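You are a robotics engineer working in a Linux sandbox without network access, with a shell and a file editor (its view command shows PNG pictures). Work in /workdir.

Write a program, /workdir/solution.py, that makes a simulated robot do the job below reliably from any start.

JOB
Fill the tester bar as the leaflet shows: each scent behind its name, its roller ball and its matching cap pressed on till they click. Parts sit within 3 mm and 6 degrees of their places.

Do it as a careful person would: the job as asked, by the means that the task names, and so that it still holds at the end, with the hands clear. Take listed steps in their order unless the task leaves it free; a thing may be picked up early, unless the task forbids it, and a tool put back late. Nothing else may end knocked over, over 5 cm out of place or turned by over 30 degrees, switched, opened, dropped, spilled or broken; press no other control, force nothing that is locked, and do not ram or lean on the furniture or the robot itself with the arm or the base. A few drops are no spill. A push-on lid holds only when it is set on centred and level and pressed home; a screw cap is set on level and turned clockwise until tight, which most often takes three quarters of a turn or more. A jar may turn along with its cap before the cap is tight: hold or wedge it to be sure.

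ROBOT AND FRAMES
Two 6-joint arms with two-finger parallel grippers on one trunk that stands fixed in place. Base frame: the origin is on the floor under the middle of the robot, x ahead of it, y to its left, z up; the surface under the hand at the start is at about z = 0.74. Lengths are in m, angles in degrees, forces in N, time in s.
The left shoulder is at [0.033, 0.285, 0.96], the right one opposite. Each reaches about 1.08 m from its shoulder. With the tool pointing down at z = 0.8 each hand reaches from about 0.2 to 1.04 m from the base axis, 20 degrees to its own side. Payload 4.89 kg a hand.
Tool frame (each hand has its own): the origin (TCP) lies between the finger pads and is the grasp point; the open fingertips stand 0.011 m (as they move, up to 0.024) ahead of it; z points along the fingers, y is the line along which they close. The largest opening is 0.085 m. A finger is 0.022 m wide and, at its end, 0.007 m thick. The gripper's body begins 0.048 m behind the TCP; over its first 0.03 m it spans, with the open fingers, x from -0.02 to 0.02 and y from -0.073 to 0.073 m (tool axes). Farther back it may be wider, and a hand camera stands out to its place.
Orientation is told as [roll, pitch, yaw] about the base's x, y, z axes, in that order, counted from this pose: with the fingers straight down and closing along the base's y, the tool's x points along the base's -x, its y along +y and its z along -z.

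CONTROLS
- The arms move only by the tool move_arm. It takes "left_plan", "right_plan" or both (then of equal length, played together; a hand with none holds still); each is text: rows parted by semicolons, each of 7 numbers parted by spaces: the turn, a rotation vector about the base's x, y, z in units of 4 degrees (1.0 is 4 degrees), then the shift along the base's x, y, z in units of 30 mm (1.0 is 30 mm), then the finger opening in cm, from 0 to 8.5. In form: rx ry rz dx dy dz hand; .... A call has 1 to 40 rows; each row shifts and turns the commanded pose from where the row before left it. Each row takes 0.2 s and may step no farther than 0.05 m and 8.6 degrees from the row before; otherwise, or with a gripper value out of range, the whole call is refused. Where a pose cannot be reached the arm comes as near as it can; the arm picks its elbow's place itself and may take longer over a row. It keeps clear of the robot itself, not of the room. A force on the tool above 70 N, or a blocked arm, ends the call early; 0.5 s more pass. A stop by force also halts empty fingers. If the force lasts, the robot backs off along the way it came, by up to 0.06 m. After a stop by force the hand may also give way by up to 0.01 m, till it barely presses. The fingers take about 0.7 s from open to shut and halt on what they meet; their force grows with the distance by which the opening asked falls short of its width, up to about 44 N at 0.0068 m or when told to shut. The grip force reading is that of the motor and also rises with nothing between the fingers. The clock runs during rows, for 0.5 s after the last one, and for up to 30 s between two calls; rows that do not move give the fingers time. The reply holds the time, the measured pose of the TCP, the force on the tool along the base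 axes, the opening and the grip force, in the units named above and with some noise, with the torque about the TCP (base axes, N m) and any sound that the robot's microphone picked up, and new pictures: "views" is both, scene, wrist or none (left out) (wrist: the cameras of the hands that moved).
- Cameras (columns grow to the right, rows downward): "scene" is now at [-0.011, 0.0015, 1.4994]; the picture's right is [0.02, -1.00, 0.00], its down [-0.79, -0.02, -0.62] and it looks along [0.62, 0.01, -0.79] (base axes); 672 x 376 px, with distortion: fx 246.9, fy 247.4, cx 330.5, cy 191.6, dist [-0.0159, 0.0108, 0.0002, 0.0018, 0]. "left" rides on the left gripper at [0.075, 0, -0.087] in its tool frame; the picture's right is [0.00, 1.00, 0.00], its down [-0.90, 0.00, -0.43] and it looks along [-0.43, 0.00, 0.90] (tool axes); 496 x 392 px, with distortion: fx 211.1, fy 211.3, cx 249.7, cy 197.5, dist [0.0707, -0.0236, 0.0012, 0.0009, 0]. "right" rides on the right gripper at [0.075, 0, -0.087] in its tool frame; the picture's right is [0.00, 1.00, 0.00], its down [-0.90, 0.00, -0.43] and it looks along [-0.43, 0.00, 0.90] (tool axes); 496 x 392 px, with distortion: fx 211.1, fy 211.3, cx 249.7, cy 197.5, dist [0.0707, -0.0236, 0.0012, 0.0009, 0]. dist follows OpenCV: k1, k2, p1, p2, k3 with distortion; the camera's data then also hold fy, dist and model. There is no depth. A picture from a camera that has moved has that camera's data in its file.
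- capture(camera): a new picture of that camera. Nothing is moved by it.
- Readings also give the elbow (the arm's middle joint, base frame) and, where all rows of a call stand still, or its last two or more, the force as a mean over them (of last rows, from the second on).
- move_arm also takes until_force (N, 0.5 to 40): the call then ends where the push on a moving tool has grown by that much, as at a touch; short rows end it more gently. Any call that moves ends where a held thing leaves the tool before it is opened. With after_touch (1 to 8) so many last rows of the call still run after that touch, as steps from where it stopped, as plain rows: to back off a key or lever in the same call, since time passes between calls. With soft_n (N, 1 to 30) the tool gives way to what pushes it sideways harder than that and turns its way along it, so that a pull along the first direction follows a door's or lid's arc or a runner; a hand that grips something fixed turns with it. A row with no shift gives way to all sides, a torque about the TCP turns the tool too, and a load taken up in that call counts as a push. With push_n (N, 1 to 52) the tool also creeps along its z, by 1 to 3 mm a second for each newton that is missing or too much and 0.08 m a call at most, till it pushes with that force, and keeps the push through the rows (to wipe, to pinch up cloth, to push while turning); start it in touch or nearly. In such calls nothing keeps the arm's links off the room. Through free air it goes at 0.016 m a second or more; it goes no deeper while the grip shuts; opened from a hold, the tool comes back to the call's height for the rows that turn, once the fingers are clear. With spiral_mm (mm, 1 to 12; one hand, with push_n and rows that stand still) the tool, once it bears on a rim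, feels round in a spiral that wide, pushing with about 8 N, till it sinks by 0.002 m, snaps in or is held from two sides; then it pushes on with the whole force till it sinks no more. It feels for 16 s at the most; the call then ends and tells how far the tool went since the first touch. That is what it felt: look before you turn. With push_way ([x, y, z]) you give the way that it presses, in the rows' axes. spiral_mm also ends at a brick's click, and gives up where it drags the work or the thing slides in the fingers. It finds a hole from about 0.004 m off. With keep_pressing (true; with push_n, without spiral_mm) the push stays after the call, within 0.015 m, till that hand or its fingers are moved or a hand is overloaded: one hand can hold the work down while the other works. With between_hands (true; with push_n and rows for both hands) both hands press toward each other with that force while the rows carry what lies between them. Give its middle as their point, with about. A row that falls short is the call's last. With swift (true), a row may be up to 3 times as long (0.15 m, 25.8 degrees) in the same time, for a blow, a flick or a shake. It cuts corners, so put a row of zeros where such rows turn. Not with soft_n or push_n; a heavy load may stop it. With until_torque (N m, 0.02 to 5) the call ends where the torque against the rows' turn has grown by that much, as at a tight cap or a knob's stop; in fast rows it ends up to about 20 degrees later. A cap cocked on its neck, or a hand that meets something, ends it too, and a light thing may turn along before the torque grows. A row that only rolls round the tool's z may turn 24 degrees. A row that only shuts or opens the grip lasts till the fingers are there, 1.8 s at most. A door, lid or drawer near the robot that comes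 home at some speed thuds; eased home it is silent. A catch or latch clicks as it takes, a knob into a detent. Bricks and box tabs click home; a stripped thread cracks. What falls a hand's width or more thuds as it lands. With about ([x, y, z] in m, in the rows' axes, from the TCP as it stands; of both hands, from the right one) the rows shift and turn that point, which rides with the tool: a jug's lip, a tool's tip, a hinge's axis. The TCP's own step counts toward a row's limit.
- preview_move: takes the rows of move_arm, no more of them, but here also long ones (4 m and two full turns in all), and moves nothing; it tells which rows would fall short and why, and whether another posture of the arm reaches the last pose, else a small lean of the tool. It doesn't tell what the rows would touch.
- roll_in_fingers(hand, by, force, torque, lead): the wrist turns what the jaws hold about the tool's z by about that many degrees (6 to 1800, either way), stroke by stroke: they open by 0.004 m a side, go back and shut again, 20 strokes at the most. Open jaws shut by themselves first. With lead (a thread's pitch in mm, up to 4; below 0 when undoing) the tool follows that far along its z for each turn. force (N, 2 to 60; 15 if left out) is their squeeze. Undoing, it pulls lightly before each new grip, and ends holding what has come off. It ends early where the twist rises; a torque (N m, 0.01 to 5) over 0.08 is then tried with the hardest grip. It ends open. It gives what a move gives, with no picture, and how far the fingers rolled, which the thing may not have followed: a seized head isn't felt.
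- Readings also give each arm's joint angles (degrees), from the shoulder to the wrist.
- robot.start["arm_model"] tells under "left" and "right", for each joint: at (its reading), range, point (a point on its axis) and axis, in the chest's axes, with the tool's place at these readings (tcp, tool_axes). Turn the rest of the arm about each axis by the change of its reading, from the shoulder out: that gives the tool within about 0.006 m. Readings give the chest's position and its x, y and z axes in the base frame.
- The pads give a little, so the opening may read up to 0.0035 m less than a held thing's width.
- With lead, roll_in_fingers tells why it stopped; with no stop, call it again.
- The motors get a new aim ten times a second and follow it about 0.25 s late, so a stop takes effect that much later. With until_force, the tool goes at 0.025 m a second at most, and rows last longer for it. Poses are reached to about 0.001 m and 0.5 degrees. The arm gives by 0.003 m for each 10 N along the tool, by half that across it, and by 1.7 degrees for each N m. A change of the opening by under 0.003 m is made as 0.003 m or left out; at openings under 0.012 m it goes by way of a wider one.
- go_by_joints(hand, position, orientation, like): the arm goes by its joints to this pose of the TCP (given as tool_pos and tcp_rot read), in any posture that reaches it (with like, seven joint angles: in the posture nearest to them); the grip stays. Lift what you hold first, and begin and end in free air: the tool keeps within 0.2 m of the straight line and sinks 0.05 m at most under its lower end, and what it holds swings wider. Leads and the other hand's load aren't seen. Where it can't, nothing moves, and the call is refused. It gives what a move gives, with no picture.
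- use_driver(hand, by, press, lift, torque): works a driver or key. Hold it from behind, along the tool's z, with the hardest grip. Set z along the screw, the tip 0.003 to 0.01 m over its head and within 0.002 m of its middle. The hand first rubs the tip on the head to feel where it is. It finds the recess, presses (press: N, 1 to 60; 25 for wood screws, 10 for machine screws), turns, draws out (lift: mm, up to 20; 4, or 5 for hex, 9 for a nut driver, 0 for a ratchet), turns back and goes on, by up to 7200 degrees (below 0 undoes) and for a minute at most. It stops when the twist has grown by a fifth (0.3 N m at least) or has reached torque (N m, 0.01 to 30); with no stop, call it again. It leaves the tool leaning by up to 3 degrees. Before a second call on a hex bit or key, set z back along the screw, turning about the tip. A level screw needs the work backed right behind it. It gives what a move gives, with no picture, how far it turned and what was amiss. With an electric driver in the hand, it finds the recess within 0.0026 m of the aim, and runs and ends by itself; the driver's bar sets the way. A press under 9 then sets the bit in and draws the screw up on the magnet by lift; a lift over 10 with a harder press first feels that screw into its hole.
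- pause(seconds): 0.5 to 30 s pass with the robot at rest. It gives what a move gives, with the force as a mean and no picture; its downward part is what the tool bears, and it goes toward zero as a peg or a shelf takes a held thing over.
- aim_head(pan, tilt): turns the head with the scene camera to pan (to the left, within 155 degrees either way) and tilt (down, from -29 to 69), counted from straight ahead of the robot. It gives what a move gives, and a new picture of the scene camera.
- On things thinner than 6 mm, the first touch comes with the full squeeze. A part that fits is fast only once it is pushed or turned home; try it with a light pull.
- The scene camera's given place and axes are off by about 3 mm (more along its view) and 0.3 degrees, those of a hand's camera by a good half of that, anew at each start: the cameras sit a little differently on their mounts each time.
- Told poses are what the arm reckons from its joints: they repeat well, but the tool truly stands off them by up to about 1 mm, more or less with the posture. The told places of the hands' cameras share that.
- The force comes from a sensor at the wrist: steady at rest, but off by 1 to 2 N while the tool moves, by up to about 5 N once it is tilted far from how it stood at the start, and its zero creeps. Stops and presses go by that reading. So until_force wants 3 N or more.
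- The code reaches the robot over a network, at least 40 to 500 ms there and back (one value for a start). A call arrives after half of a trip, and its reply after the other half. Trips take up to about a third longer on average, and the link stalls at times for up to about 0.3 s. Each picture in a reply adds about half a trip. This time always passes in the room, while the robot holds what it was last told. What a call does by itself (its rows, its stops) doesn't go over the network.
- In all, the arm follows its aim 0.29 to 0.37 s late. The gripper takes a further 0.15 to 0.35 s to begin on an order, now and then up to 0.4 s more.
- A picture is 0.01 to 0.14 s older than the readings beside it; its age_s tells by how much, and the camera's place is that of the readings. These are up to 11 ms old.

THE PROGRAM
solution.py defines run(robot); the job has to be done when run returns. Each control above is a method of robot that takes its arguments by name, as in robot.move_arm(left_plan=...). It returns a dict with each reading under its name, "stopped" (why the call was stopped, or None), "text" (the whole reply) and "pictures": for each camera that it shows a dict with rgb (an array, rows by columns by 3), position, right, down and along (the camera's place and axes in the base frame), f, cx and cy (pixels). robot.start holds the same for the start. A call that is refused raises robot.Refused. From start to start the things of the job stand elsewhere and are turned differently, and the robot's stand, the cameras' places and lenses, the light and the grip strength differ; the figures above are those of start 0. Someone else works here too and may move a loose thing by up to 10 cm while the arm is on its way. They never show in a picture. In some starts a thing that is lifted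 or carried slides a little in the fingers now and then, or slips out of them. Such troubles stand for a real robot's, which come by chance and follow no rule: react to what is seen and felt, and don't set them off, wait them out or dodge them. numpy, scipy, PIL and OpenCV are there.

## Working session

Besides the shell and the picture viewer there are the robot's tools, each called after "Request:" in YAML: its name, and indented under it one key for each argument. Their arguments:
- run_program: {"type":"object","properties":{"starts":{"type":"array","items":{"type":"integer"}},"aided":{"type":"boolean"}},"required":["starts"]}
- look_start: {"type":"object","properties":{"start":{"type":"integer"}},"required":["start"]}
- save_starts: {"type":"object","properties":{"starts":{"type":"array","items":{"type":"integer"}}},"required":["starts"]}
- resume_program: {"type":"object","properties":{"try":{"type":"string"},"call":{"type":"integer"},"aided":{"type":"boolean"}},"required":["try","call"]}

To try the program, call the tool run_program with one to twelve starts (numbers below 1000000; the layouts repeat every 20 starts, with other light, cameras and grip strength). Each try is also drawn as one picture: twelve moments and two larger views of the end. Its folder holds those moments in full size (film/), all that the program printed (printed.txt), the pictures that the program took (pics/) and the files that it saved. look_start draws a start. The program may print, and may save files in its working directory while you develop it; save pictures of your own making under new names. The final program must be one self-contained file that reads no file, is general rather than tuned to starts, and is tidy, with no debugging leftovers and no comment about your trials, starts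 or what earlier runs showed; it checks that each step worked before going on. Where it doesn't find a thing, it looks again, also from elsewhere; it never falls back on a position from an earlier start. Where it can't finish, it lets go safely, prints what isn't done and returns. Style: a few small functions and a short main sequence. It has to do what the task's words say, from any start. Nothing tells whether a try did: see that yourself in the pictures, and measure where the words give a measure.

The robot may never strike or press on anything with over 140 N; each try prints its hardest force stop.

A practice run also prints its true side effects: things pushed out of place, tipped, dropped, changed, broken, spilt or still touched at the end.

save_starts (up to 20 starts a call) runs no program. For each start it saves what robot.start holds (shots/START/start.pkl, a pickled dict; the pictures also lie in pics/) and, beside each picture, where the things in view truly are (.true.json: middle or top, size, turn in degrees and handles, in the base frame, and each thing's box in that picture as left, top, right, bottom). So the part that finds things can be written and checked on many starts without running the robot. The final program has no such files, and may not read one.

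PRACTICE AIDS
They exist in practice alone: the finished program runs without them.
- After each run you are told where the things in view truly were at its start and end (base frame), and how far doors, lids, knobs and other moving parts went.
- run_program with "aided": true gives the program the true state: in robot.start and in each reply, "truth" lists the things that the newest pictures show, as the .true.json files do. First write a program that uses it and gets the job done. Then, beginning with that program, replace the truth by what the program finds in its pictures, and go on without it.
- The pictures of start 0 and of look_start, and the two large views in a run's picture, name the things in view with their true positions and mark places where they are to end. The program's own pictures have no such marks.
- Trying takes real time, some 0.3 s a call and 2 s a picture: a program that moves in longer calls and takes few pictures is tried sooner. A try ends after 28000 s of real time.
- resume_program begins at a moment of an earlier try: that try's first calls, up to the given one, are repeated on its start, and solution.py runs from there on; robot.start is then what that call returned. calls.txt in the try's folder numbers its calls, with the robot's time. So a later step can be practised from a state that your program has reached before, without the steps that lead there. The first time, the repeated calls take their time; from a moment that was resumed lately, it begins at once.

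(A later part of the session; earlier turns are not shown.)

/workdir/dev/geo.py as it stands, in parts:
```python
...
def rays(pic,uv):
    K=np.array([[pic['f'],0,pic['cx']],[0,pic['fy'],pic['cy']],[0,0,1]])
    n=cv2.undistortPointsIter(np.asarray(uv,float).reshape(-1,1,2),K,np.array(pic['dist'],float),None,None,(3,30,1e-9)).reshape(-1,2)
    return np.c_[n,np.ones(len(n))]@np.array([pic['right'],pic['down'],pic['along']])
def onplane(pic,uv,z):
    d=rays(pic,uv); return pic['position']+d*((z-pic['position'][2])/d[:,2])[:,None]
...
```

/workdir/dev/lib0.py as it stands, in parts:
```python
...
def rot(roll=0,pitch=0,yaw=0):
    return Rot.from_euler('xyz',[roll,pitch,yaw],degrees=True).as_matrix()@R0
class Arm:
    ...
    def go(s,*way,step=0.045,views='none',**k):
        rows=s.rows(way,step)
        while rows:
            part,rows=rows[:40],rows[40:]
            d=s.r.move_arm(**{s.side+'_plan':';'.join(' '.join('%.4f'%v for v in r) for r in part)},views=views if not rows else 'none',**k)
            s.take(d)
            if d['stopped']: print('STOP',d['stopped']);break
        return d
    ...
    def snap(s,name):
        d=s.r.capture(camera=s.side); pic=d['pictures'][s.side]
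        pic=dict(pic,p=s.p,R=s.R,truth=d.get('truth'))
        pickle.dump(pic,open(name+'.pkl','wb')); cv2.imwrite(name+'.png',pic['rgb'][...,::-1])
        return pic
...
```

Request:
run_program:
  starts: [4,12,13,9,17,5]
  aided: true

```text
start 4: the program ran to its end; ended at 171 s after 109 calls; force stops 1, the hardest at 95 N; side effects: none; picture: runs/006_start4/film.png
truly, at the start (base frame, m): tester bar middle [0.592, -0.017, 0.757], turned -88.0 degrees; peony tester bottle middle [0.459, 0.049, 0.773], turned -53.0 degrees; rose tester bottle middle [0.451, 0.161, 0.773], turned 121.0 degrees; fern tester bottle middle [0.451, 0.211, 0.773], turned 43.0 degrees; lilac tester bottle middle [0.497, -0.071, 0.773], turned -156.0 degrees; lagoon tester bottle middle [0.759, 0.03, 0.773], turned -1.0 degrees; honey tester bottle middle [0.413, 0.106, 0.773], turned 40.0 degrees; blotter cup middle [0.773, -0.092, 0.784], turned 133.0 degrees; header card middle [0.795, 0.168, 0.809], turned -108.0 degrees; roller ball middle [0.74, -0.237, 0.757], turned -69.0 degrees; tester cap middle [0.689, -0.115, 0.756], turned -112.0 degrees; roller ball middle [0.757, -0.282, 0.757], turned -69.0 degrees; tester cap middle [0.698, -0.001, 0.756], turned -92.0 degrees; roller ball middle [0.697, -0.253, 0.757], turned -69.0 degrees; tester cap middle [0.685, 0.125, 0.751], turned 178.0 degrees; roller ball middle [0.714, -0.298, 0.757], turned -69.0 degrees
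truly, at the end (base frame, m): tester bar middle [0.592, 0.04, 0.757], turned -88.0 degrees; peony tester bottle middle [0.583, 0.171, 0.783], turned -54.0 degrees; rose tester bottle middle [0.585, 0.127, 0.783], turned 121.0 degrees; fern tester bottle middle [0.586, 0.083, 0.783], turned 40.0 degrees; lilac tester bottle middle [0.588, 0.04, 0.783], turned -145.0 degrees; lagoon tester bottle middle [0.759, 0.03, 0.773], turned -1.0 degrees; honey tester bottle middle [0.591, -0.049, 0.783], turned 37.0 degrees; blotter cup middle [0.773, -0.092, 0.784], turned 133.0 degrees; header card middle [0.795, 0.168, 0.809], turned -108.0 degrees; roller ball middle [0.588, 0.04, 0.82], turned -59.0 degrees; tester cap middle [0.689, -0.115, 0.756], turned -112.0 degrees; roller ball middle [0.586, 0.083, 0.82], turned -72.0 degrees; tester cap middle [0.698, -0.001, 0.756], turned -92.0 degrees; roller ball middle [0.585, 0.127, 0.82], turned -70.0 degrees; tester cap middle [0.685, 0.125, 0.751], turned 178.0 degrees; roller ball middle [0.583, 0.171, 0.82], turned -70.0 degrees
0.3 -0.3 20.5] tilt 0 w 0.0132 35.4  
   lift roller t=148.1 [ 0.4  0.7 21.4] tilt 0 w 0.0132 35.8  
   lift2 roller t=149.2 [-0.1  0.6 20.5] tilt 0 w 0.0132 35.3  
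   carry roller t=151.4 [ 0.1 -0.2 20.7] tilt 0 w 0.0132 35.3  
   over roller t=152.4 [ 0.3 -0.2 20.8] tilt 0 w 0.0132 36.3  
   in roller t=154.8 [ 0.9  0.1 20. ] tilt 2 w 0.0132 35.7 snap 
 t=154.8 [ 0.5897 -0.0162  0.84  ] [0.2, -0.5, 0.0] F [0.3 0.1 2.6] M [0.08, -0.14, 0.0] w 0.0132 35.7 ['heard: snap', "stopped in row 4 (right hand): the force on the tool changed by as much as was asked; the commanded pose now lies on the row's line, as far along as the tool got"] {'stopped': "stopped in row 4 (right hand): the force on the tool changed by as much as was asked; the commanded pose now lies on the row's line, as far along as the tool got", 'heard': 'snap', 'stopped in row 4 (right hand)': "the force on the tool changed by as much as was asked; the commanded pose now lies on the row's line, as far along as the tool got"}
   MOVED tester bar [ 0.592 -0.016  0.757] [0.591, 0.009, 0.757] -88.0 0 at approach2 161.8
   MOVED peony tester bottle [0.583 0.115 0.783] [0.582, 0.14, 0.783] -54.0 0 at approach2 161.8
   MOVED rose tester bottle [0.584 0.071 0.783] [0.584, 0.096, 0.783] 121.0 0 at approach2 161.8
   MOVED fern tester bottle [0.586 0.028 0.783] [0.585, 0.052, 0.783] 41.0 0 at approach2 161.8
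   MOVED lilac tester bottle [ 0.588 -0.016  0.783] [0.587, 0.011, 0.784] -151.0 5 at approach2 161.8
   MOVED honey tester bottle [ 0.592 -0.104  0.783] [0.59, -0.08, 0.783] 39.0 1 at approach2 161.8
   MOVED tester bar [0.591 0.009 0.757] [0.592, 0.04, 0.757] -88.0 0 at grip 164.7
   MOVED peony tester bottle [0.582 0.14  0.783] [0.583, 0.171, 0.783] -54.0 0 at grip 164.7
   MOVED rose tester bottle [0.584 0.096 0.783] [0.585, 0.127, 0.783] 121.0 0 at grip 164.7
   MOVED fern tester bottle [0.585 0.052 0.783] [0.586, 0.083, 0.783] 40.0 0 at grip 164.7
   MOVED lilac tester bottle [0.587 0.011 0.784] [0.588, 0.04, 0.783] -145.0 0 at grip 164.7
   MOVED honey tester bottle [ 0.59  -0.08   0.783] [0.591, -0.049, 0.783] 37.0 0 at grip 164.7
   grip roller t=164.7 [ 3.1 29.3 -4.5] tilt 0 w 0.0 26.4  
   lift roller t=165.8 [ 3.7 28.2 35.6] tilt 0 w 0.0 25.8  
   lift2 roller t=167.0 [ 4.6 26.2 95.6] tilt 0 w 0.0 26.0  
   carry roller t=168.2 [ 3.6 85.9 62.7] tilt 0 w 0.0 26.1  
   over roller t=169.2 [ 3.2 87.  37.3] tilt 0 w 0.0 26.2  
   lost roller t=171.0 [  4.3  84.8 102.9] tilt 0 w 0.0349 0.2

start 12: the program ran to its end; ended at 202 s after 111 calls; force stops 0; side effects: none; picture: runs/006_start12/film.png
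truly, at the start (base frame, m): tester bar middle [0.59, -0.032, 0.757], turned -94.0 degrees; peony tester bottle middle [0.764, -0.091, 0.773], turned -156.0 degrees; rose tester bottle middle [0.493, -0.057, 0.773], turned 8.0 degrees; fern tester bottle middle [0.425, 0.166, 0.773], turned 71.0 degrees; lilac tester bottle middle [0.435, 0.226, 0.773], turned -137.0 degrees; lagoon tester bottle middle [0.46, 0.274, 0.773], turned 110.0 degrees; honey tester bottle middle [0.471, 0.182, 0.773], turned -105.0 degrees; blotter cup middle [0.766, -0.016, 0.784], turned -123.0 degrees; header card middle [0.814, 0.171, 0.809], turned -111.0 degrees; roller ball middle [0.622, -0.25, 0.757], turned -89.0 degrees; tester cap middle [0.719, -0.093, 0.756], turned -107.0 degrees; roller ball middle [0.623, -0.298, 0.757], turned -89.0 degrees; tester cap middle [0.705, 0.012, 0.756], turned -77.0 degrees; roller ball middle [0.576, -0.251, 0.757], turned -89.0 degrees; tester cap middle [0.685, 0.153, 0.751], turned 10.0 degrees; roller ball middle [0.577, -0.299, 0.757], turned -89.0 degrees
truly, at the end (base frame, m): tester bar middle [0.59, -0.032, 0.757], turned -94.0 degrees; peony tester bottle middle [0.764, -0.091, 0.773], turned -156.0 degrees; rose tester bottle middle [0.592, 0.056, 0.783], turned 8.0 degrees; fern tester bottle middle [0.588, 0.012, 0.783], turned 72.0 degrees; lilac tester bottle middle [0.586, -0.031, 0.783], turned -137.0 degrees; lagoon tester bottle middle [0.583, -0.075, 0.783], turned 106.0 degrees; honey tester bottle middle [0.58, -0.119, 0.783], turned -105.0 degrees; blotter cup middle [0.766, -0.016, 0.784], turned -123.0 degrees; header card middle [0.814, 0.171, 0.809], turned -111.0 degrees; roller ball middle [0.583,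 -0.075, 0.82], turned -89.0 degrees; tester cap middle [0.719, -0.093, 0.756], turned -107.0 degrees; roller ball middle [0.588, 0.012, 0.82], turned -89.0 degrees; tester cap middle [0.705, 0.012, 0.756], turned -77.0 degrees; roller ball middle [0.586, -0.031, 0.82], turned -89.0 degrees; tester cap middle [0.685, 0.153, 0.751], turned 10.0 degrees; roller ball middle [0.592, 0.056, 0.82], turned -89.0 degrees
e commanded pose now lies on the row's line, as far along as the tool got"] {'stopped': "stopped in row 5 (right hand): the force on the tool changed by as much as was asked; the commanded pose now lies on the row's line, as far along as the tool got", 'heard': 'snap', 'stopped in row 5 (right hand)': "the force on the tool changed by as much as was asked; the commanded pose now lies on the row's line, as far along as the tool got"}
   grip roller t=171.7 [-0.   0.2 22.3] tilt 0 w 0.0131 40.7  
   lift roller t=172.9 [-0.   0.4 22.1] tilt 0 w 0.0131 40.8  
   lift2 roller t=174.3 [ 0.3  0.5 21.9] tilt 0 w 0.0131 41.0  
   carry roller t=176.2 [ 0.4  0.3 22.1] tilt 0 w 0.0131 41.1  
   over roller t=177.4 [ 0.3  0.4 21.6] tilt 0 w 0.0131 40.4  
   in roller t=180.0 [ 0.8 -0.1 19.9] tilt 0 w 0.0131 40.9 snap 
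 t=180.0 [ 0.5835 -0.075   0.8399] [0.2, -0.9, -0.1] F [-0.7 -0.6  2. ] M [0.06, -0.02, 0.03] w 0.0131 40.9 ['heard: snap', "stopped in row 5 (right hand): the force on the tool changed by as much as was asked; the commanded pose now lies on the row's line, as far along as the tool got"] {'stopped': "stopped in row 5 (right hand): the force on the tool changed by as much as was asked; the commanded pose now lies on the row's line, as far along as the tool got", 'heard': 'snap', 'stopped in row 5 (right hand)': "the force on the tool changed by as much as was asked; the commanded pose now lies on the row's line, as far along as the tool got"}
   grip roller t=190.3 [ 0.7 -0.2 20.9] tilt 0 w 0.0131 41.0  
   lift roller t=191.6 [ 0.5 -0.2 21.5] tilt 0 w 0.0131 41.3  
   lift2 roller t=193.0 [ 0.8 -0.3 21.7] tilt 0 w 0.0131 40.9  
   carry roller t=194.9 [ 0.7 -0.5 22. ] tilt 0 w 0.0131 40.7  
   over roller t=196.2 [ 0.8 -0.3 21. ] tilt 0 w 0.0131 40.7  
   in roller t=198.8 [ 0.6  0.5 19.9] tilt 1 w 0.0131 40.9 snap 
 t=198.8 [ 0.5812 -0.1195  0.8399] [0.1, -1.2, 0.0] F [ 0.2 -0.5  1.5] M [0.12, -0.05, 0.02] w 0.0131 40.9 ['heard: snap', "stopped in row 5 (right hand): the force on the tool changed by as much as was asked; the commanded pose now lies on the row's line, as far along as the tool got"] {'stopped': "stopped in row 5 (right hand): the force on the tool changed by as much as was asked; the commanded pose now lies on the row's line, as far along as the tool got", 'heard': 'snap', 'stopped in row 5 (right hand)': "the force on the tool changed by as much as was asked; the commanded pose now lies on the row's line, as far along as the tool got"}

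start 13: the program ran to its end; ended at 171 s after 111 calls; force stops 1, the hardest at 85 N; side effects: none; picture: runs/006_start13/film.png
truly, at the start (base frame, m): tester bar middle [0.606, -0.003, 0.757], turned -88.0 degrees; peony tester bottle middle [0.742, -0.072, 0.773], turned -137.0 degrees; rose tester bottle middle [0.405, 0.091, 0.773], turned 148.0 degrees; fern tester bottle middle [0.471, -0.088, 0.773], turned 26.0 degrees; lilac tester bottle middle [0.497, -0.027, 0.773], turned 146.0 degrees; lagoon tester bottle middle [0.491, 0.136, 0.773], turned 101.0 degrees; honey tester bottle middle [0.458, 0.091, 0.773], turned -63.0 degrees; blotter cup middle [0.758, -0.154, 0.784], turned 74.0 degrees; header card middle [0.748, 0.176, 0.809], turned -91.0 degrees; roller ball middle [0.751, -0.274, 0.757], turned -106.0 degrees; tester cap middle [0.772, -0.027, 0.756], turned -77.0 degrees; roller ball middle [0.738, -0.32, 0.757], turned -106.0 degrees; tester cap middle [0.731, 0.013, 0.756], turned -94.0 degrees; roller ball middle [0.707, -0.261, 0.757], turned -106.0 degrees; tester cap middle [0.686, 0.113, 0.756], turned -88.0 degrees; roller ball middle [0.694, -0.308, 0.757], turned -106.0 degrees
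truly, at the end (base frame, m): tester bar middle [0.609, 0.054, 0.757], turned -89.0 degrees; peony tester bottle middle [0.742, -0.072, 0.773], turned -137.0 degrees; rose tester bottle middle [0.603, 0.141, 0.783], turned 148.0 degrees; fern tester bottle middle [0.604, 0.097, 0.783], turned 26.0 degrees; lilac tester bottle middle [0.605, 0.053, 0.783], turned 148.0 degrees; lagoon tester bottle middle [0.606, 0.009, 0.783], turned 103.0 degrees; honey tester bottle middle [0.608, -0.035, 0.783], turned -55.0 degrees; blotter cup middle [0.758, -0.154, 0.784], turned 74.0 degrees; header card middle [0.748, 0.176, 0.809], turned -91.0 degrees; roller ball middle [0.606, 0.009, 0.82], turned -104.0 degrees; tester cap middle [0.772, -0.027, 0.756], turned -77.0 degrees; roller ball middle [0.604, 0.097, 0.82], turned -107.0 degrees; tester cap middle [0.731, 0.013, 0.756], turned -94.0 degrees; roller ball middle [0.605, 0.053, 0.82], turned -104.0 degrees; tester cap middle [0.686, 0.113, 0.756], turned -88.0 degrees; roller ball middle [0.603, 0.141, 0.82], turned -106.0 degrees
er bottle [ 0.602 -0.003  0.783] [0.603, 0.023, 0.783] 148.0 0 at approach2 159.6
   MOVED lagoon tester bottle [ 0.603 -0.047  0.783] [0.604, -0.019, 0.784] 103.0 4 at approach2 159.6
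   MOVED honey tester bottle [ 0.605 -0.091  0.783] [0.606, -0.063, 0.783] -62.0 5 at approach2 159.6
   MOVED tester bar [0.607 0.023 0.757] [0.61, 0.052, 0.757] -88.0 0 at grip 162.2
   MOVED rose tester bottle [0.601 0.111 0.783] [0.604, 0.14, 0.783] 148.0 0 at grip 162.2
   MOVED fern tester bottle [0.602 0.067 0.783] [0.605, 0.096, 0.783] 26.0 0 at grip 162.2
   MOVED lilac tester bottle [0.603 0.023 0.783] [0.606, 0.052, 0.783] 148.0 0 at grip 162.2
   MOVED lagoon tester bottle [ 0.604 -0.019  0.784] [0.608, 0.008, 0.783] 103.0 0 at grip 162.2
   MOVED honey tester bottle [ 0.606 -0.063  0.783] [0.61, -0.034, 0.783] -60.0 4 at grip 162.2
   grip roller t=162.2 [ 1.4 39.7  7.9] tilt 0 w 0.0156 31.5  
   MOVED honey tester bottle [ 0.61  -0.034  0.783] [0.609, -0.033, 0.82] -60.0 4 at lift 163.2
   lift roller t=163.2 [ 3.7 41.2 44.9] tilt 0 w 0.0156 31.7  
   MOVED honey tester bottle [ 0.609 -0.033  0.82 ] [0.608, -0.033, 0.881] -60.0 4 at lift2 164.4
   lift2 roller t=164.4 [  5.   43.6 105.1] tilt 0 w 0.0156 31.7  
   MOVED honey tester bottle [ 0.608 -0.033  0.881] [0.608, -0.037, 0.834] -60.0 4 at carry 165.6
   carry roller t=165.6 [ 3.  45.9 58.4] tilt 0 w 0.0156 31.7  
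   MOVED honey tester bottle [ 0.608 -0.037  0.834] [0.606, -0.037, 0.809] -60.0 4 at over 166.6
   over roller t=166.6 [ 1.2 45.  33.4] tilt 0 w 0.0156 31.8  
   MOVED honey tester bottle [ 0.606 -0.037  0.809] [0.608, -0.034, 0.805] -58.0 7 at in 168.5
   in roller t=168.5 [ 5.  41.8 29.5] tilt 0 w 0.0156 31.7  
 t=168.5 [ 0.6094 -0.0312  0.8518] [-3.0, -2.2, -0.5] F [-0.1 -0.2  0. ] M [0.13, -0.11, 0.01] w 0.0156 31.7 ['stops so far: 1, the hardest at 85 N', "stopped in row 4 (right hand): the force on the tool changed by as much as was asked; the commanded pose now lies on the row's line, as far along as the tool got"] {'stopped': "stopped in row 4 (right hand): the force on the tool changed by as much as was asked; the commanded pose now lies on the row's line, as far along as the tool got", 'stops so far': '1, the hardest at 85 N', 'stopped in row 4 (right hand)': "the force on the tool changed by as much as was asked; the commanded pose now lies on the row's line, as far along as the tool got"}
   MOVED honey tester bottle [ 0.608 -0.034  0.805] [0.608, -0.035, 0.783] -55.0 0 at out 171.1

start 9: the program ran to its end; ended at 136 s after 89 calls; force stops 0; side effects: none; picture: runs/006_start9/film.png
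truly, at the start (base frame, m): tester bar middle [0.609, -0.035, 0.757], turned -89.0 degrees; peony tester bottle middle [0.449, -0.006, 0.773], turned -138.0 degrees; rose tester bottle middle [0.346, 0.18, 0.773], turned -9.0 degrees; fern tester bottle middle [0.77, -0.056, 0.773], turned 119.0 degrees; lilac tester bottle middle [0.408, 0.167, 0.773], turned 89.0 degrees; lagoon tester bottle middle [0.778, 0.0, 0.773], turned -65.0 degrees; honey tester bottle middle [0.468, 0.101, 0.773], turned -54.0 degrees; blotter cup middle [0.487, -0.351, 0.784], turned 53.0 degrees; header card middle [0.783, 0.208, 0.809], turned -87.0 degrees; roller ball middle [0.688, -0.279, 0.757], turned -102.0 degrees; tester cap middle [0.723, -0.096, 0.756], turned -88.0 degrees; roller ball middle [0.678, -0.326, 0.757], turned -102.0 degrees; tester cap middle [0.715, 0.025, 0.756], turned -85.0 degrees; roller ball middle [0.643, -0.269, 0.757], turned -102.0 degrees; tester cap middle [0.719, 0.271, 0.751], turned 76.0 degrees; roller ball middle [0.633, -0.316, 0.757], turned -102.0 degrees
truly, at the end (base frame, m): tester bar middle [0.609, -0.035, 0.757], turned -89.0 degrees; peony tester bottle middle [0.603, 0.097, 0.783], turned -138.0 degrees; rose tester bottle middle [0.604, 0.053, 0.783], turned -9.0 degrees; fern tester bottle middle [0.77, -0.056, 0.773], turned 119.0 degrees; lilac tester bottle middle [0.605, -0.035, 0.783], turned 89.0 degrees; lagoon tester bottle middle [0.778, 0.0, 0.773], turned -65.0 degrees; honey tester bottle middle [0.607, -0.123, 0.783], turned -55.0 degrees; blotter cup middle [0.487, -0.351, 0.784], turned 53.0 degrees; header card middle [0.783, 0.208, 0.809], turned -87.0 degrees; roller ball middle [0.688, -0.279,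 0.757], turned -103.0 degrees; tester cap middle [0.723, -0.096, 0.756], turned -88.0 degrees; roller ball middle [0.604, 0.053, 0.82], turned -101.0 degrees; tester cap middle [0.715, 0.025, 0.756], turned -85.0 degrees; roller ball middle [0.605, -0.035, 0.82], turned -102.0 degrees; tester cap middle [0.719, 0.271, 0.751], turned 76.0 degrees; roller ball middle [0.603, 0.097, 0.82], turned -102.0 degrees
commanded pose now lies on the row's line, as far along as the tool got"] {'stopped': "stopped in row 5 (right hand): the force on the tool changed by as much as was asked; the commanded pose now lies on the row's line, as far along as the tool got", 'heard': 'snap', 'stopped in row 5 (right hand)': "the force on the tool changed by as much as was asked; the commanded pose now lies on the row's line, as far along as the tool got"}
   grip roller t=109.8 [ 0.4 -0.  21.3] tilt 0 w 0.0127 37.1  
   lift roller t=110.7 [ 0.1 -0.1 22.1] tilt 0 w 0.0127 38.0  
   lift2 roller t=111.9 [ 0.7 -0.  22.1] tilt 0 w 0.0127 37.7  
   carry roller t=113.8 [ 0.5 -0.2 21.7] tilt 0 w 0.0127 37.4  
   over roller t=114.7 [ 1.  -0.1 22.4] tilt 0 w 0.0127 38.0  
   in roller t=117.0 [ 1.  -0.3 19.8] tilt 1 w 0.0127 38.0 snap 
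 t=117.0 [ 0.6066 -0.0347  0.8398] [0.1, -1.1, -0.1] F [ 1.3 -0.4  3.9] M [0.03, -0.01, 0.01] w 0.0127 38.0 ['heard: snap', "stopped in row 5 (right hand): the force on the tool changed by as much as was asked; the commanded pose now lies on the row's line, as far along as the tool got"] {'stopped': "stopped in row 5 (right hand): the force on the tool changed by as much as was asked; the commanded pose now lies on the row's line, as far along as the tool got", 'heard': 'snap', 'stopped in row 5 (right hand)': "the force on the tool changed by as much as was asked; the commanded pose now lies on the row's line, as far along as the tool got"}
   grip roller t=125.7 [ 0.3  0.  21.7] tilt 0 w 0.0127 37.8  
   lift roller t=126.7 [ 0.5  0.1 21.6] tilt 0 w 0.0127 38.1  
   lift2 roller t=127.8 [ 0.5  0.1 22.5] tilt 0 w 0.0127 38.1  
   carry roller t=129.5 [ 0.6 -0.1 21.5] tilt 0 w 0.0127 37.9  
   over roller t=130.4 [ 0.3  0.2 22.4] tilt 0 w 0.0127 37.8  
   in roller t=132.7 [ 0.5 -0.3 20.3] tilt 3 w 0.0127 37.8 snap 
 t=132.7 [ 0.61   -0.1228  0.8403] [0.4, -1.3, -0.1] F [-1.1  0.2  4.6] M [-0.05, 0.08, -0.01] w 0.0127 37.8 ['heard: snap', "stopped in row 5 (right hand): the force on the tool changed by as much as was asked; the commanded pose now lies on the row's line, as far along as the tool got"] {'stopped': "stopped in row 5 (right hand): the force on the tool changed by as much as was asked; the commanded pose now lies on the row's line, as far along as the tool got", 'heard': 'snap', 'stopped in row 5 (right hand)': "the force on the tool changed by as much as was asked; the commanded pose now lies on the row's line, as far along as the tool got"}

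start 17: the program ran to its end; ended at 130 s after 89 calls; force stops 0; side effects: none; picture: runs/006_start17/film.png
truly, at the start (base frame, m): tester bar middle [0.6, -0.065, 0.757], turned -90.0 degrees; peony tester bottle middle [0.712, 0.193, 0.773], turned -166.0 degrees; rose tester bottle middle [0.753, -0.126, 0.773], turned 146.0 degrees; fern tester bottle middle [0.468, -0.154, 0.773], turned -179.0 degrees; lilac tester bottle middle [0.514, -0.086, 0.773], turned -130.0 degrees; lagoon tester bottle middle [0.489, -0.029, 0.773], turned -108.0 degrees; honey tester bottle middle [0.461, 0.06, 0.773], turned -102.0 degrees; blotter cup middle [0.763, -0.212, 0.784], turned 158.0 degrees; header card middle [0.807, 0.159, 0.809], turned -80.0 degrees; roller ball middle [0.6, -0.29, 0.757], turned -81.0 degrees; tester cap middle [0.742, -0.058, 0.756], turned -92.0 degrees; roller ball middle [0.608, -0.337, 0.757], turned -81.0 degrees; tester cap middle [0.697, -0.037, 0.756], turned -66.0 degrees; roller ball middle [0.554, -0.297, 0.757], turned -81.0 degrees; tester cap middle [0.733, 0.114, 0.751], turned 37.0 degrees; roller ball middle [0.562, -0.345, 0.757], turned -81.0 degrees
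truly, at the end (base frame, m): tester bar middle [0.6, -0.065, 0.757], turned -90.0 degrees; peony tester bottle middle [0.712, 0.193, 0.773], turned -166.0 degrees; rose tester bottle middle [0.753, -0.126, 0.773], turned 146.0 degrees; fern tester bottle middle [0.596, -0.021, 0.783], turned -179.0 degrees; lilac tester bottle middle [0.596, -0.065, 0.783], turned -130.0 degrees; lagoon tester bottle middle [0.596, -0.109, 0.783], turned -103.0 degrees; honey tester bottle middle [0.596, -0.153, 0.783], turned -102.0 degrees; blotter cup middle [0.763, -0.212, 0.784], turned 158.0 degrees; header card middle [0.807, 0.159, 0.809], turned -80.0 degrees; roller ball middle [0.596, -0.109, 0.82], turned -80.0 degrees; tester cap middle [0.742, -0.058, 0.756], turned -92.0 degrees; roller ball middle [0.596, -0.021, 0.82], turned -81.0 degrees; tester cap middle [0.697, -0.037, 0.756], turned -66.0 degrees; roller ball middle [0.596, -0.153, 0.82], turned -80.0 degrees; tester cap middle [0.733, 0.114, 0.751], turned 37.0 degrees; roller ball middle [0.596, -0.065, 0.821], turned -77.0 degrees
 as was asked; the commanded pose now lies on the row's line, as far along as the tool got"] {'stopped': "stopped in row 5 (right hand): the force on the tool changed by as much as was asked; the commanded pose now lies on the row's line, as far along as the tool got", 'stopped in row 5 (right hand)': "the force on the tool changed by as much as was asked; the commanded pose now lies on the row's line, as far along as the tool got"}
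   grip roller t=104.6 [ 0.2  0.1 20.7] tilt 0 w 0.0127 29.6  
   lift roller t=105.6 [ 0.3 -0.  21.3] tilt 0 w 0.0127 29.6  
   lift2 roller t=106.8 [ 0.2 -0.1 21.6] tilt 0 w 0.0127 29.5  
   carry roller t=108.5 [ 1.  -0.4 20.9] tilt 0 w 0.0127 29.6  
   over roller t=109.5 [ 0.1  0.1 21.6] tilt 0 w 0.0127 29.2  
   in roller t=111.8 [ 0.7 -0.  20.3] tilt 3 w 0.0127 29.7 snap 
 t=111.8 [ 0.5995 -0.109   0.8403] [0.1, -0.5, -0.1] F [-2.  -0.4  4.7] M [0.04, 0.11, 0.01] w 0.0127 29.7 ['heard: snap', "stopped in row 5 (right hand): the force on the tool changed by as much as was asked; the commanded pose now lies on the row's line, as far along as the tool got"] {'stopped': "stopped in row 5 (right hand): the force on the tool changed by as much as was asked; the commanded pose now lies on the row's line, as far along as the tool got", 'heard': 'snap', 'stopped in row 5 (right hand)': "the force on the tool changed by as much as was asked; the commanded pose now lies on the row's line, as far along as the tool got"}
   grip roller t=120.7 [ 0.2 -0.3 20.7] tilt 1 w 0.0127 29.9  
   lift roller t=121.7 [-0.7 -0.3 20.8] tilt 1 w 0.0127 29.9  
   lift2 roller t=122.8 [-0.2 -0.1 21. ] tilt 1 w 0.0127 29.9  
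   carry roller t=124.6 [ 0.1 -0.2 21.1] tilt 1 w 0.0127 29.9  
   over roller t=125.5 [-0.7  0.1 21.3] tilt 1 w 0.0127 30.0  
   in roller t=127.9 [-0.4 -0.2 20.2] tilt 2 w 0.0127 29.7 snap 
 t=127.9 [ 0.5972 -0.1529  0.8402] [0.2, -1.1, -0.1] F [ 1.3 -0.2  3.5] M [0.03, -0.02, 0.02] w 0.0127 29.7 ['heard: snap', "stopped in row 5 (right hand): the force on the tool changed by as much as was asked; the commanded pose now lies on the row's line, as far along as the tool got"] {'stopped': "stopped in row 5 (right hand): the force on the tool changed by as much as was asked; the commanded pose now lies on the row's line, as far along as the tool got", 'heard': 'snap', 'stopped in row 5 (right hand)': "the force on the tool changed by as much as was asked; the commanded pose now lies on the row's line, as far along as the tool got"}

start 5: the program ran to its end; ended at 145 s after 89 calls; force stops 0; side effects: none; picture: runs/006_start5/film.png
truly, at the start (base frame, m): tester bar middle [0.6, 0.035, 0.757], turned -90.0 degrees; peony tester bottle middle [0.497, 0.139, 0.773], turned 63.0 degrees; rose tester bottle middle [0.744, 0.05, 0.773], turned 82.0 degrees; fern tester bottle middle [0.601, 0.339, 0.773], turned 172.0 degrees; lilac tester bottle middle [0.467, 0.046, 0.773], turned 159.0 degrees; lagoon tester bottle middle [0.399, 0.226, 0.773], turned -179.0 degrees; honey tester bottle middle [0.508, 0.048, 0.773], turned 74.0 degrees; blotter cup middle [0.596, -0.338, 0.784], turned 178.0 degrees; header card middle [0.764, 0.22, 0.809], turned -92.0 degrees; roller ball middle [0.741, -0.188, 0.757], turned -93.0 degrees; tester cap middle [0.757, 0.003, 0.756], turned -71.0 degrees; roller ball middle [0.739, -0.236, 0.757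], turned -93.0 degrees; tester cap middle [0.69, 0.059, 0.751], turned -124.0 degrees; roller ball middle [0.695, -0.186, 0.757], turned -93.0 degrees; tester cap middle [0.696, 0.168, 0.756], turned -69.0 degrees; roller ball middle [0.693, -0.234, 0.757], turned -93.0 degrees
truly, at the end (base frame, m): tester bar middle [0.6, 0.035, 0.757], turned -90.0 degrees; peony tester bottle middle [0.596, 0.167, 0.783], turned 62.0 degrees; rose tester bottle middle [0.744, 0.05, 0.773], turned 82.0 degrees; fern tester bottle middle [0.601, 0.339, 0.773], turned 172.0 degrees; lilac tester bottle middle [0.596, 0.035, 0.783], turned 161.0 degrees; lagoon tester bottle middle [0.596, -0.009, 0.783], turned -178.0 degrees; honey tester bottle middle [0.596, -0.053, 0.783], turned 76.0 degrees; blotter cup middle [0.596, -0.338, 0.784], turned 178.0 degrees; header card middle [0.764, 0.22, 0.809], turned -92.0 degrees; roller ball middle [0.742, -0.188, 0.757], turned -93.0 degrees; tester cap middle [0.757, 0.003, 0.756], turned -71.0 degrees; roller ball middle [0.739, -0.236, 0.757], turned -93.0 degrees; tester cap middle [0.69, 0.059, 0.751], turned -124.0 degrees; roller ball middle [0.596, -0.009, 0.82], turned -94.0 degrees; tester cap middle [0.696, 0.168, 0.756], turned -69.0 degrees; roller ball middle [0.596, 0.167, 0.82], turned -94.0 degrees
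nged by as much as was asked; the commanded pose now lies on the row's line, as far along as the tool got"] {'stopped': "stopped in row 5 (right hand): the force on the tool changed by as much as was asked; the commanded pose now lies on the row's line, as far along as the tool got", 'heard': 'snap', 'stopped in row 5 (right hand)': "the force on the tool changed by as much as was asked; the commanded pose now lies on the row's line, as far along as the tool got"}
   grip roller t=113.5 [ 0.1  0.7 21.8] tilt 0 w 0.0131 36.1  
   lift roller t=114.4 [-0.5  0.9 21.4] tilt 0 w 0.0131 36.3  
   lift2 roller t=115.6 [-0.7  0.9 21.2] tilt 0 w 0.0131 37.1  
   carry roller t=117.3 [ 0.2  0.8 21.2] tilt 0 w 0.0131 37.1  
   over roller t=118.3 [ 0.4  0.  20.8] tilt 0 w 0.0131 36.8  
   in roller t=120.7 [-0.5  0.8 20.4] tilt 2 w 0.0131 37.2 snap 
 t=120.7 [ 0.5973 -0.0088  0.8404] [-0.1, -0.6, -0.2] F [-0.5  0.   4.9] M [-0.02, 0.01, 0.02] w 0.0131 37.2 ['heard: snap', "stopped in row 5 (right hand): the force on the tool changed by as much as was asked; the commanded pose now lies on the row's line, as far along as the tool got"] {'stopped': "stopped in row 5 (right hand): the force on the tool changed by as much as was asked; the commanded pose now lies on the row's line, as far along as the tool got", 'heard': 'snap', 'stopped in row 5 (right hand)': "the force on the tool changed by as much as was asked; the commanded pose now lies on the row's line, as far along as the tool got"}
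   grip roller t=132.3 [-0.9  0.6 21.1] tilt 0 w 0.0131 36.8  
   lift roller t=133.3 [-0.4  0.7 21. ] tilt 0 w 0.0131 36.8  
   lift2 roller t=134.4 [-0.2  0.  21. ] tilt 0 w 0.0131 36.5  
   carry roller t=137.0 [-1.   0.  21.8] tilt 0 w 0.0131 36.7  
   over roller t=138.8 [-0.1  0.  21.7] tilt 0 w 0.0131 36.7  
   in roller t=141.1 [-0.3  0.6 19.3] tilt 2 w 0.0131 37.1  
 t=141.1 [ 0.5976 -0.0525  0.8403] [-0.2, -0.3, -0.3] F [-0.6 -0.5  6.5] M [-0.03, 0.03, -0.01] w 0.0131 37.1 ["stopped in row 4 (right hand): the force on the tool changed by as much as was asked; the commanded pose now lies on the row's line, as far along as the tool got"] {'stopped': "stopped in row 4 (right hand): the force on the tool changed by as much as was asked; the commanded pose now lies on the row's line, as far along as the tool got", 'stopped in row 4 (right hand)': "the force on the tool changed by as much as was asked; the commanded pose now lies on the row's line, as far along as the tool got"}
```

```bash
cd /workdir; for s in 4 12 13 9 17 5; do echo == $s; grep -v '^ t=' runs/006_start$s/printed.txt | python3 -c "
import sys,re
g=None
for l in sys.stdin:
    if 'MOVED' in l:
        if float(l.split()[-1])<150: print(l.rstrip()[:150])
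        continue
    m=re.search(r'(\w+) (\w+) t=(\S+) \[(.*?)\] tilt (\d+) w (\S+) (\S+) (.*)',l)
    if not m: continue
    v=[float(x) for x in m[4].split()]
    if m[1]=='grip': g=v
    d=max(abs(a-b) for a,b in zip(v,g))
    if float(m[3])<160 and ((d>1.8 and m[1]!='in') or (m[1]=='in' and m[2]=='roller' and 'snap' not in l) or int(m[5])>3 or 'stop' in l): print(l.rstrip()[:200],g)
"; done
```

```text
== 4
== 12
== 13
== 9
== 17
   in roller t=96.2 [ 0.5  0.  19.4] tilt 1 w 0.0127 30.0 [0.3, -0.6, 21.5]
== 5
   in roller t=141.1 [-0.3  0.6 19.3] tilt 2 w 0.0131 37.1 [-0.9, 0.6, 21.1]
```

```bash
cd /workdir; python3 - <<'E'
import sys; sys.path.insert(0,'dev')
from geo import *
R='runs/003_start0/'
P=lambda n:pickle.load(open(R+n+'.pkl','rb'))
def tri(obs):
    A=np.zeros((3,3));b=np.zeros(3)
    for n,uv in obs:
        p=P(n);d=rays(p,[uv])[0];d/=np.linalg.norm(d);M=np.eye(3)-np.outer(d,d);A+=M;b+=M@p['position']
    return np.linalg.solve(A,b)
print('topright',tri([('leaf2',(50.4,265.6)),('leaf3',(142,264))]))
print('bottomleft',onplane(P('leaf5'),[(463.5,120.2)],.74),onplane(P('leaf6'),[(495-190/1.3,391-370/1.3)],.74))
print('bottomright',onplane(P('cup0'),[((1563-1290)/1.3,(791-510)/1.3)],.74))
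E
```

```text
topright [ 0.92068902 -0.32259914  1.00320694]
bottomleft [[0.77641794 0.10433219 0.74      ]] [[0.77584694 0.1008509  0.74      ]]
bottomright [[ 0.77304865 -0.31983799  0.74      ]]
```

```bash
cd /workdir
cat > dev/e5.py <<'E'
def things(d):
    t=d['truth']; return t['things'] if isinstance(t,dict) else t
def run(robot):
    log=open('log.txt','w')
    def P(*a): print(*a,file=log,flush=True)
    L,A=Arm(robot,'left'),Arm(robot,'right')
    up=np.array([0,0,1.])
    def find(d,n,near=None,free=False):
        c=[t for t in things(d) if n in t['name'] and (not free or (t['centre'][2]<0.76 and t['tilt']<5))]
        if near is not None: c.sort(key=lambda t:np.linalg.norm(np.array(t['centre'])-near))
        return c[0]
    last={}
    def watch(a,tag,n=None):
        for t in things(a.d):
            if 'roller' in t['name'] or 'cap' in t['name'] or (n and n in t['name']):continue
            if t['name'] in last and np.linalg.norm(np.array(t['centre'])-last[t['name']])>0.004 : P('   MOVED',t['name'],last[t['name']],t['centre'],t['yaw'],t['tilt'],'at',tag,a.d['time_s'])
            last[t['name']]=np.array(t['centre'])
        if n:
            t=find(a.d,n,a.p); last.pop(t['name'],0)
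            P('  ',tag,n,'t=%.1f'%a.d['time_s'],np.round((np.array(t['centre'])-a.p)@a.R*1000,1),'tilt',t['tilt'],'w',a.width,a.d[a.side+'_grip_force'],a.d.get('heard') or '',(a.d['stopped'] or '')[:250] if 'as much as' not in (a.d['stopped'] or '') else '',a.p,a.F,t['centre'])
    B=np.array(find(robot.start,'bar')['centre'])*[1,1,0]
    watch(A,'start')
    for a,s,o in ((L,1,A),(A,-1,L)):
        o.go(([0.45,-s*0.5,1.05],rot()))
        for i,(yaw,z,dx,dy) in enumerate([(0,0.9,0.01,0.02),(80,0.9,-0.02,0.02),(-80,0.9,-0.02,0.02),(0,0.99,0.0,0.02)]):
            if i==0: a.go((B+[dx,dy,1.0],rot()))
            a.go((B+[dx,dy,z],rot(0,0,yaw)));a.snap(f'cal_{a.side}{i}')
        for i,(dx,dy) in enumerate([(-0.13,0.2),(0.07,0.2),(0.24,0.2)] if s>0 else [(-0.13,-0.02),(0.07,-0.02),(0.22,-0.02),(0.2,-0.27),(0.05,-0.27),(-0.13,-0.27)]):
            q=B+[dx,dy,1.0];a.go((q,rot()));a.snap(f'sur_{a.side}{i}');P('survey',a.p-q);watch(a,'survey')
        if s>0:
            L.go((B+[0,0.42,1.0],));L.snap('box')
    def hole(i):
        b=find(A.d,'bar');y=np.radians(b['yaw']);u=np.array([np.cos(y),np.sin(y),0]);v=np.cross(up,u)
        h=np.array(b['centre'])+u*(-0.132+0.044*i)-0.004*v;h[2]=0;return h
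    done=[]
    names=['peony','rose','fern','lilac','lagoon','honey']
    def settle(q):
        for k in range(3):
            P('    err',k,np.round((A.p-q)*1000,1),A.d['right_tcp_rot'])
            if k<2:A.go((q,rot()))
    for i,n in enumerate(names):
        try: b=np.array(find(A.d,n)['centre'])
        except IndexError: continue
        if b[0]>B[0]-0.06: continue
        A.go(([b[0],b[1],0.92],rot(),0.035));watch(A,'approach')
        b=np.array(find(A.d,n)['centre']);A.go(([b[0],b[1],0.86],));A.snap('hov_'+n);watch(A,'approach2');b=np.array(find(A.d,n)['centre'])
        A.go(([b[0],b[1],0.86],),([b[0],b[1],0.805],));watch(A,'down');A.go((A.p,None,0.0));watch(A,'grip',n)
        A.go((A.p+0.04*up,));watch(A,'lift',n);A.go((A.p+0.06*up,));watch(A,'lift2',n)
        h=hole(i);A.go((h+0.905*up,));watch(A,'carry',n);A.go((h+0.85*up,));watch(A,'over',n);settle(h+0.85*up);A.snap('held_'+n)
        if A.width<0.01: A.go((h+0.92*up,None,0.035));watch(A,'lost',n);continue
        A.go((h+0.80*up,),until_force=12,step=0.01);watch(A,'in',n)
        A.go((A.p,None,0.035));A.go((h+0.92*up,));watch(A,'out');done.append(i)
    for kind,zg,zo,zt,w in (('roller',0.779,0.855,0.854,0.028),('cap',0.779,0.88,0.861,0.033)):
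      for i in done[:3]:
        A.go((B+([0.05,-0.27,0.92] if kind=='roller' else [0.1,-0.07,0.92]),None,w));A.snap(f'pre_{kind}{i}');watch(A,'approach')
        try: r=np.array(find(A.d,kind,B+[0.1,-.2,.75],True)['centre'])
        except IndexError: continue
        A.go(([r[0],r[1],0.92],),([r[0],r[1],0.82 if kind=='roller' else 0.85],));A.snap(f'hov_{kind}{i}');watch(A,'approach2');r=np.array(find(A.d,kind,r)['centre'])
        A.go(([r[0],r[1],0.81],),([r[0],r[1],zg],));A.go((A.p,None,0.0));n=kind;watch(A,'grip',n)
        A.go((A.p+0.04*up,));watch(A,'lift',n);A.go((A.p+0.08*up,));watch(A,'lift2',n)
        h=hole(i);A.go((h+0.9*up,));watch(A,'carry',n);A.go((h+zo*up,));watch(A,'over',n);A.snap(f'held_{kind}{i}')
        if A.width<0.01: A.go((h+0.92*up,None,0.035));watch(A,'lost',n);continue
        A.go((h+0.815*up,),until_force=5,step=0.01);watch(A,'in',n)
        A.go((A.p,None,w));A.go((h+(zt+0.012)*up,));A.go((A.p,None,0.0));watch(A,'in_loose',n);A.snap(f'loose_{kind}{i}')
        A.go((h+(zt-0.01)*up,),until_force=4,step=0.005);watch(A,'in_touch',n)
        for f in (8,12,16,20,25,30,35,40,45,50):
            A.go((A.p,),(A.p,),(A.p,),push_n=f);watch(A,'in_push%d'%f,n)
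            if A.d.get('heard'):break
        P(A.d['text'][-400:])
        A.go((h+0.92*up,));watch(A,'in_end',n);watch(A,'out')
E
cat dev/lib0.py dev/e5.py | sed "s/print('STOP',d\['stopped'\]);break/break/" > solution.py
```

```text
(no output)
```

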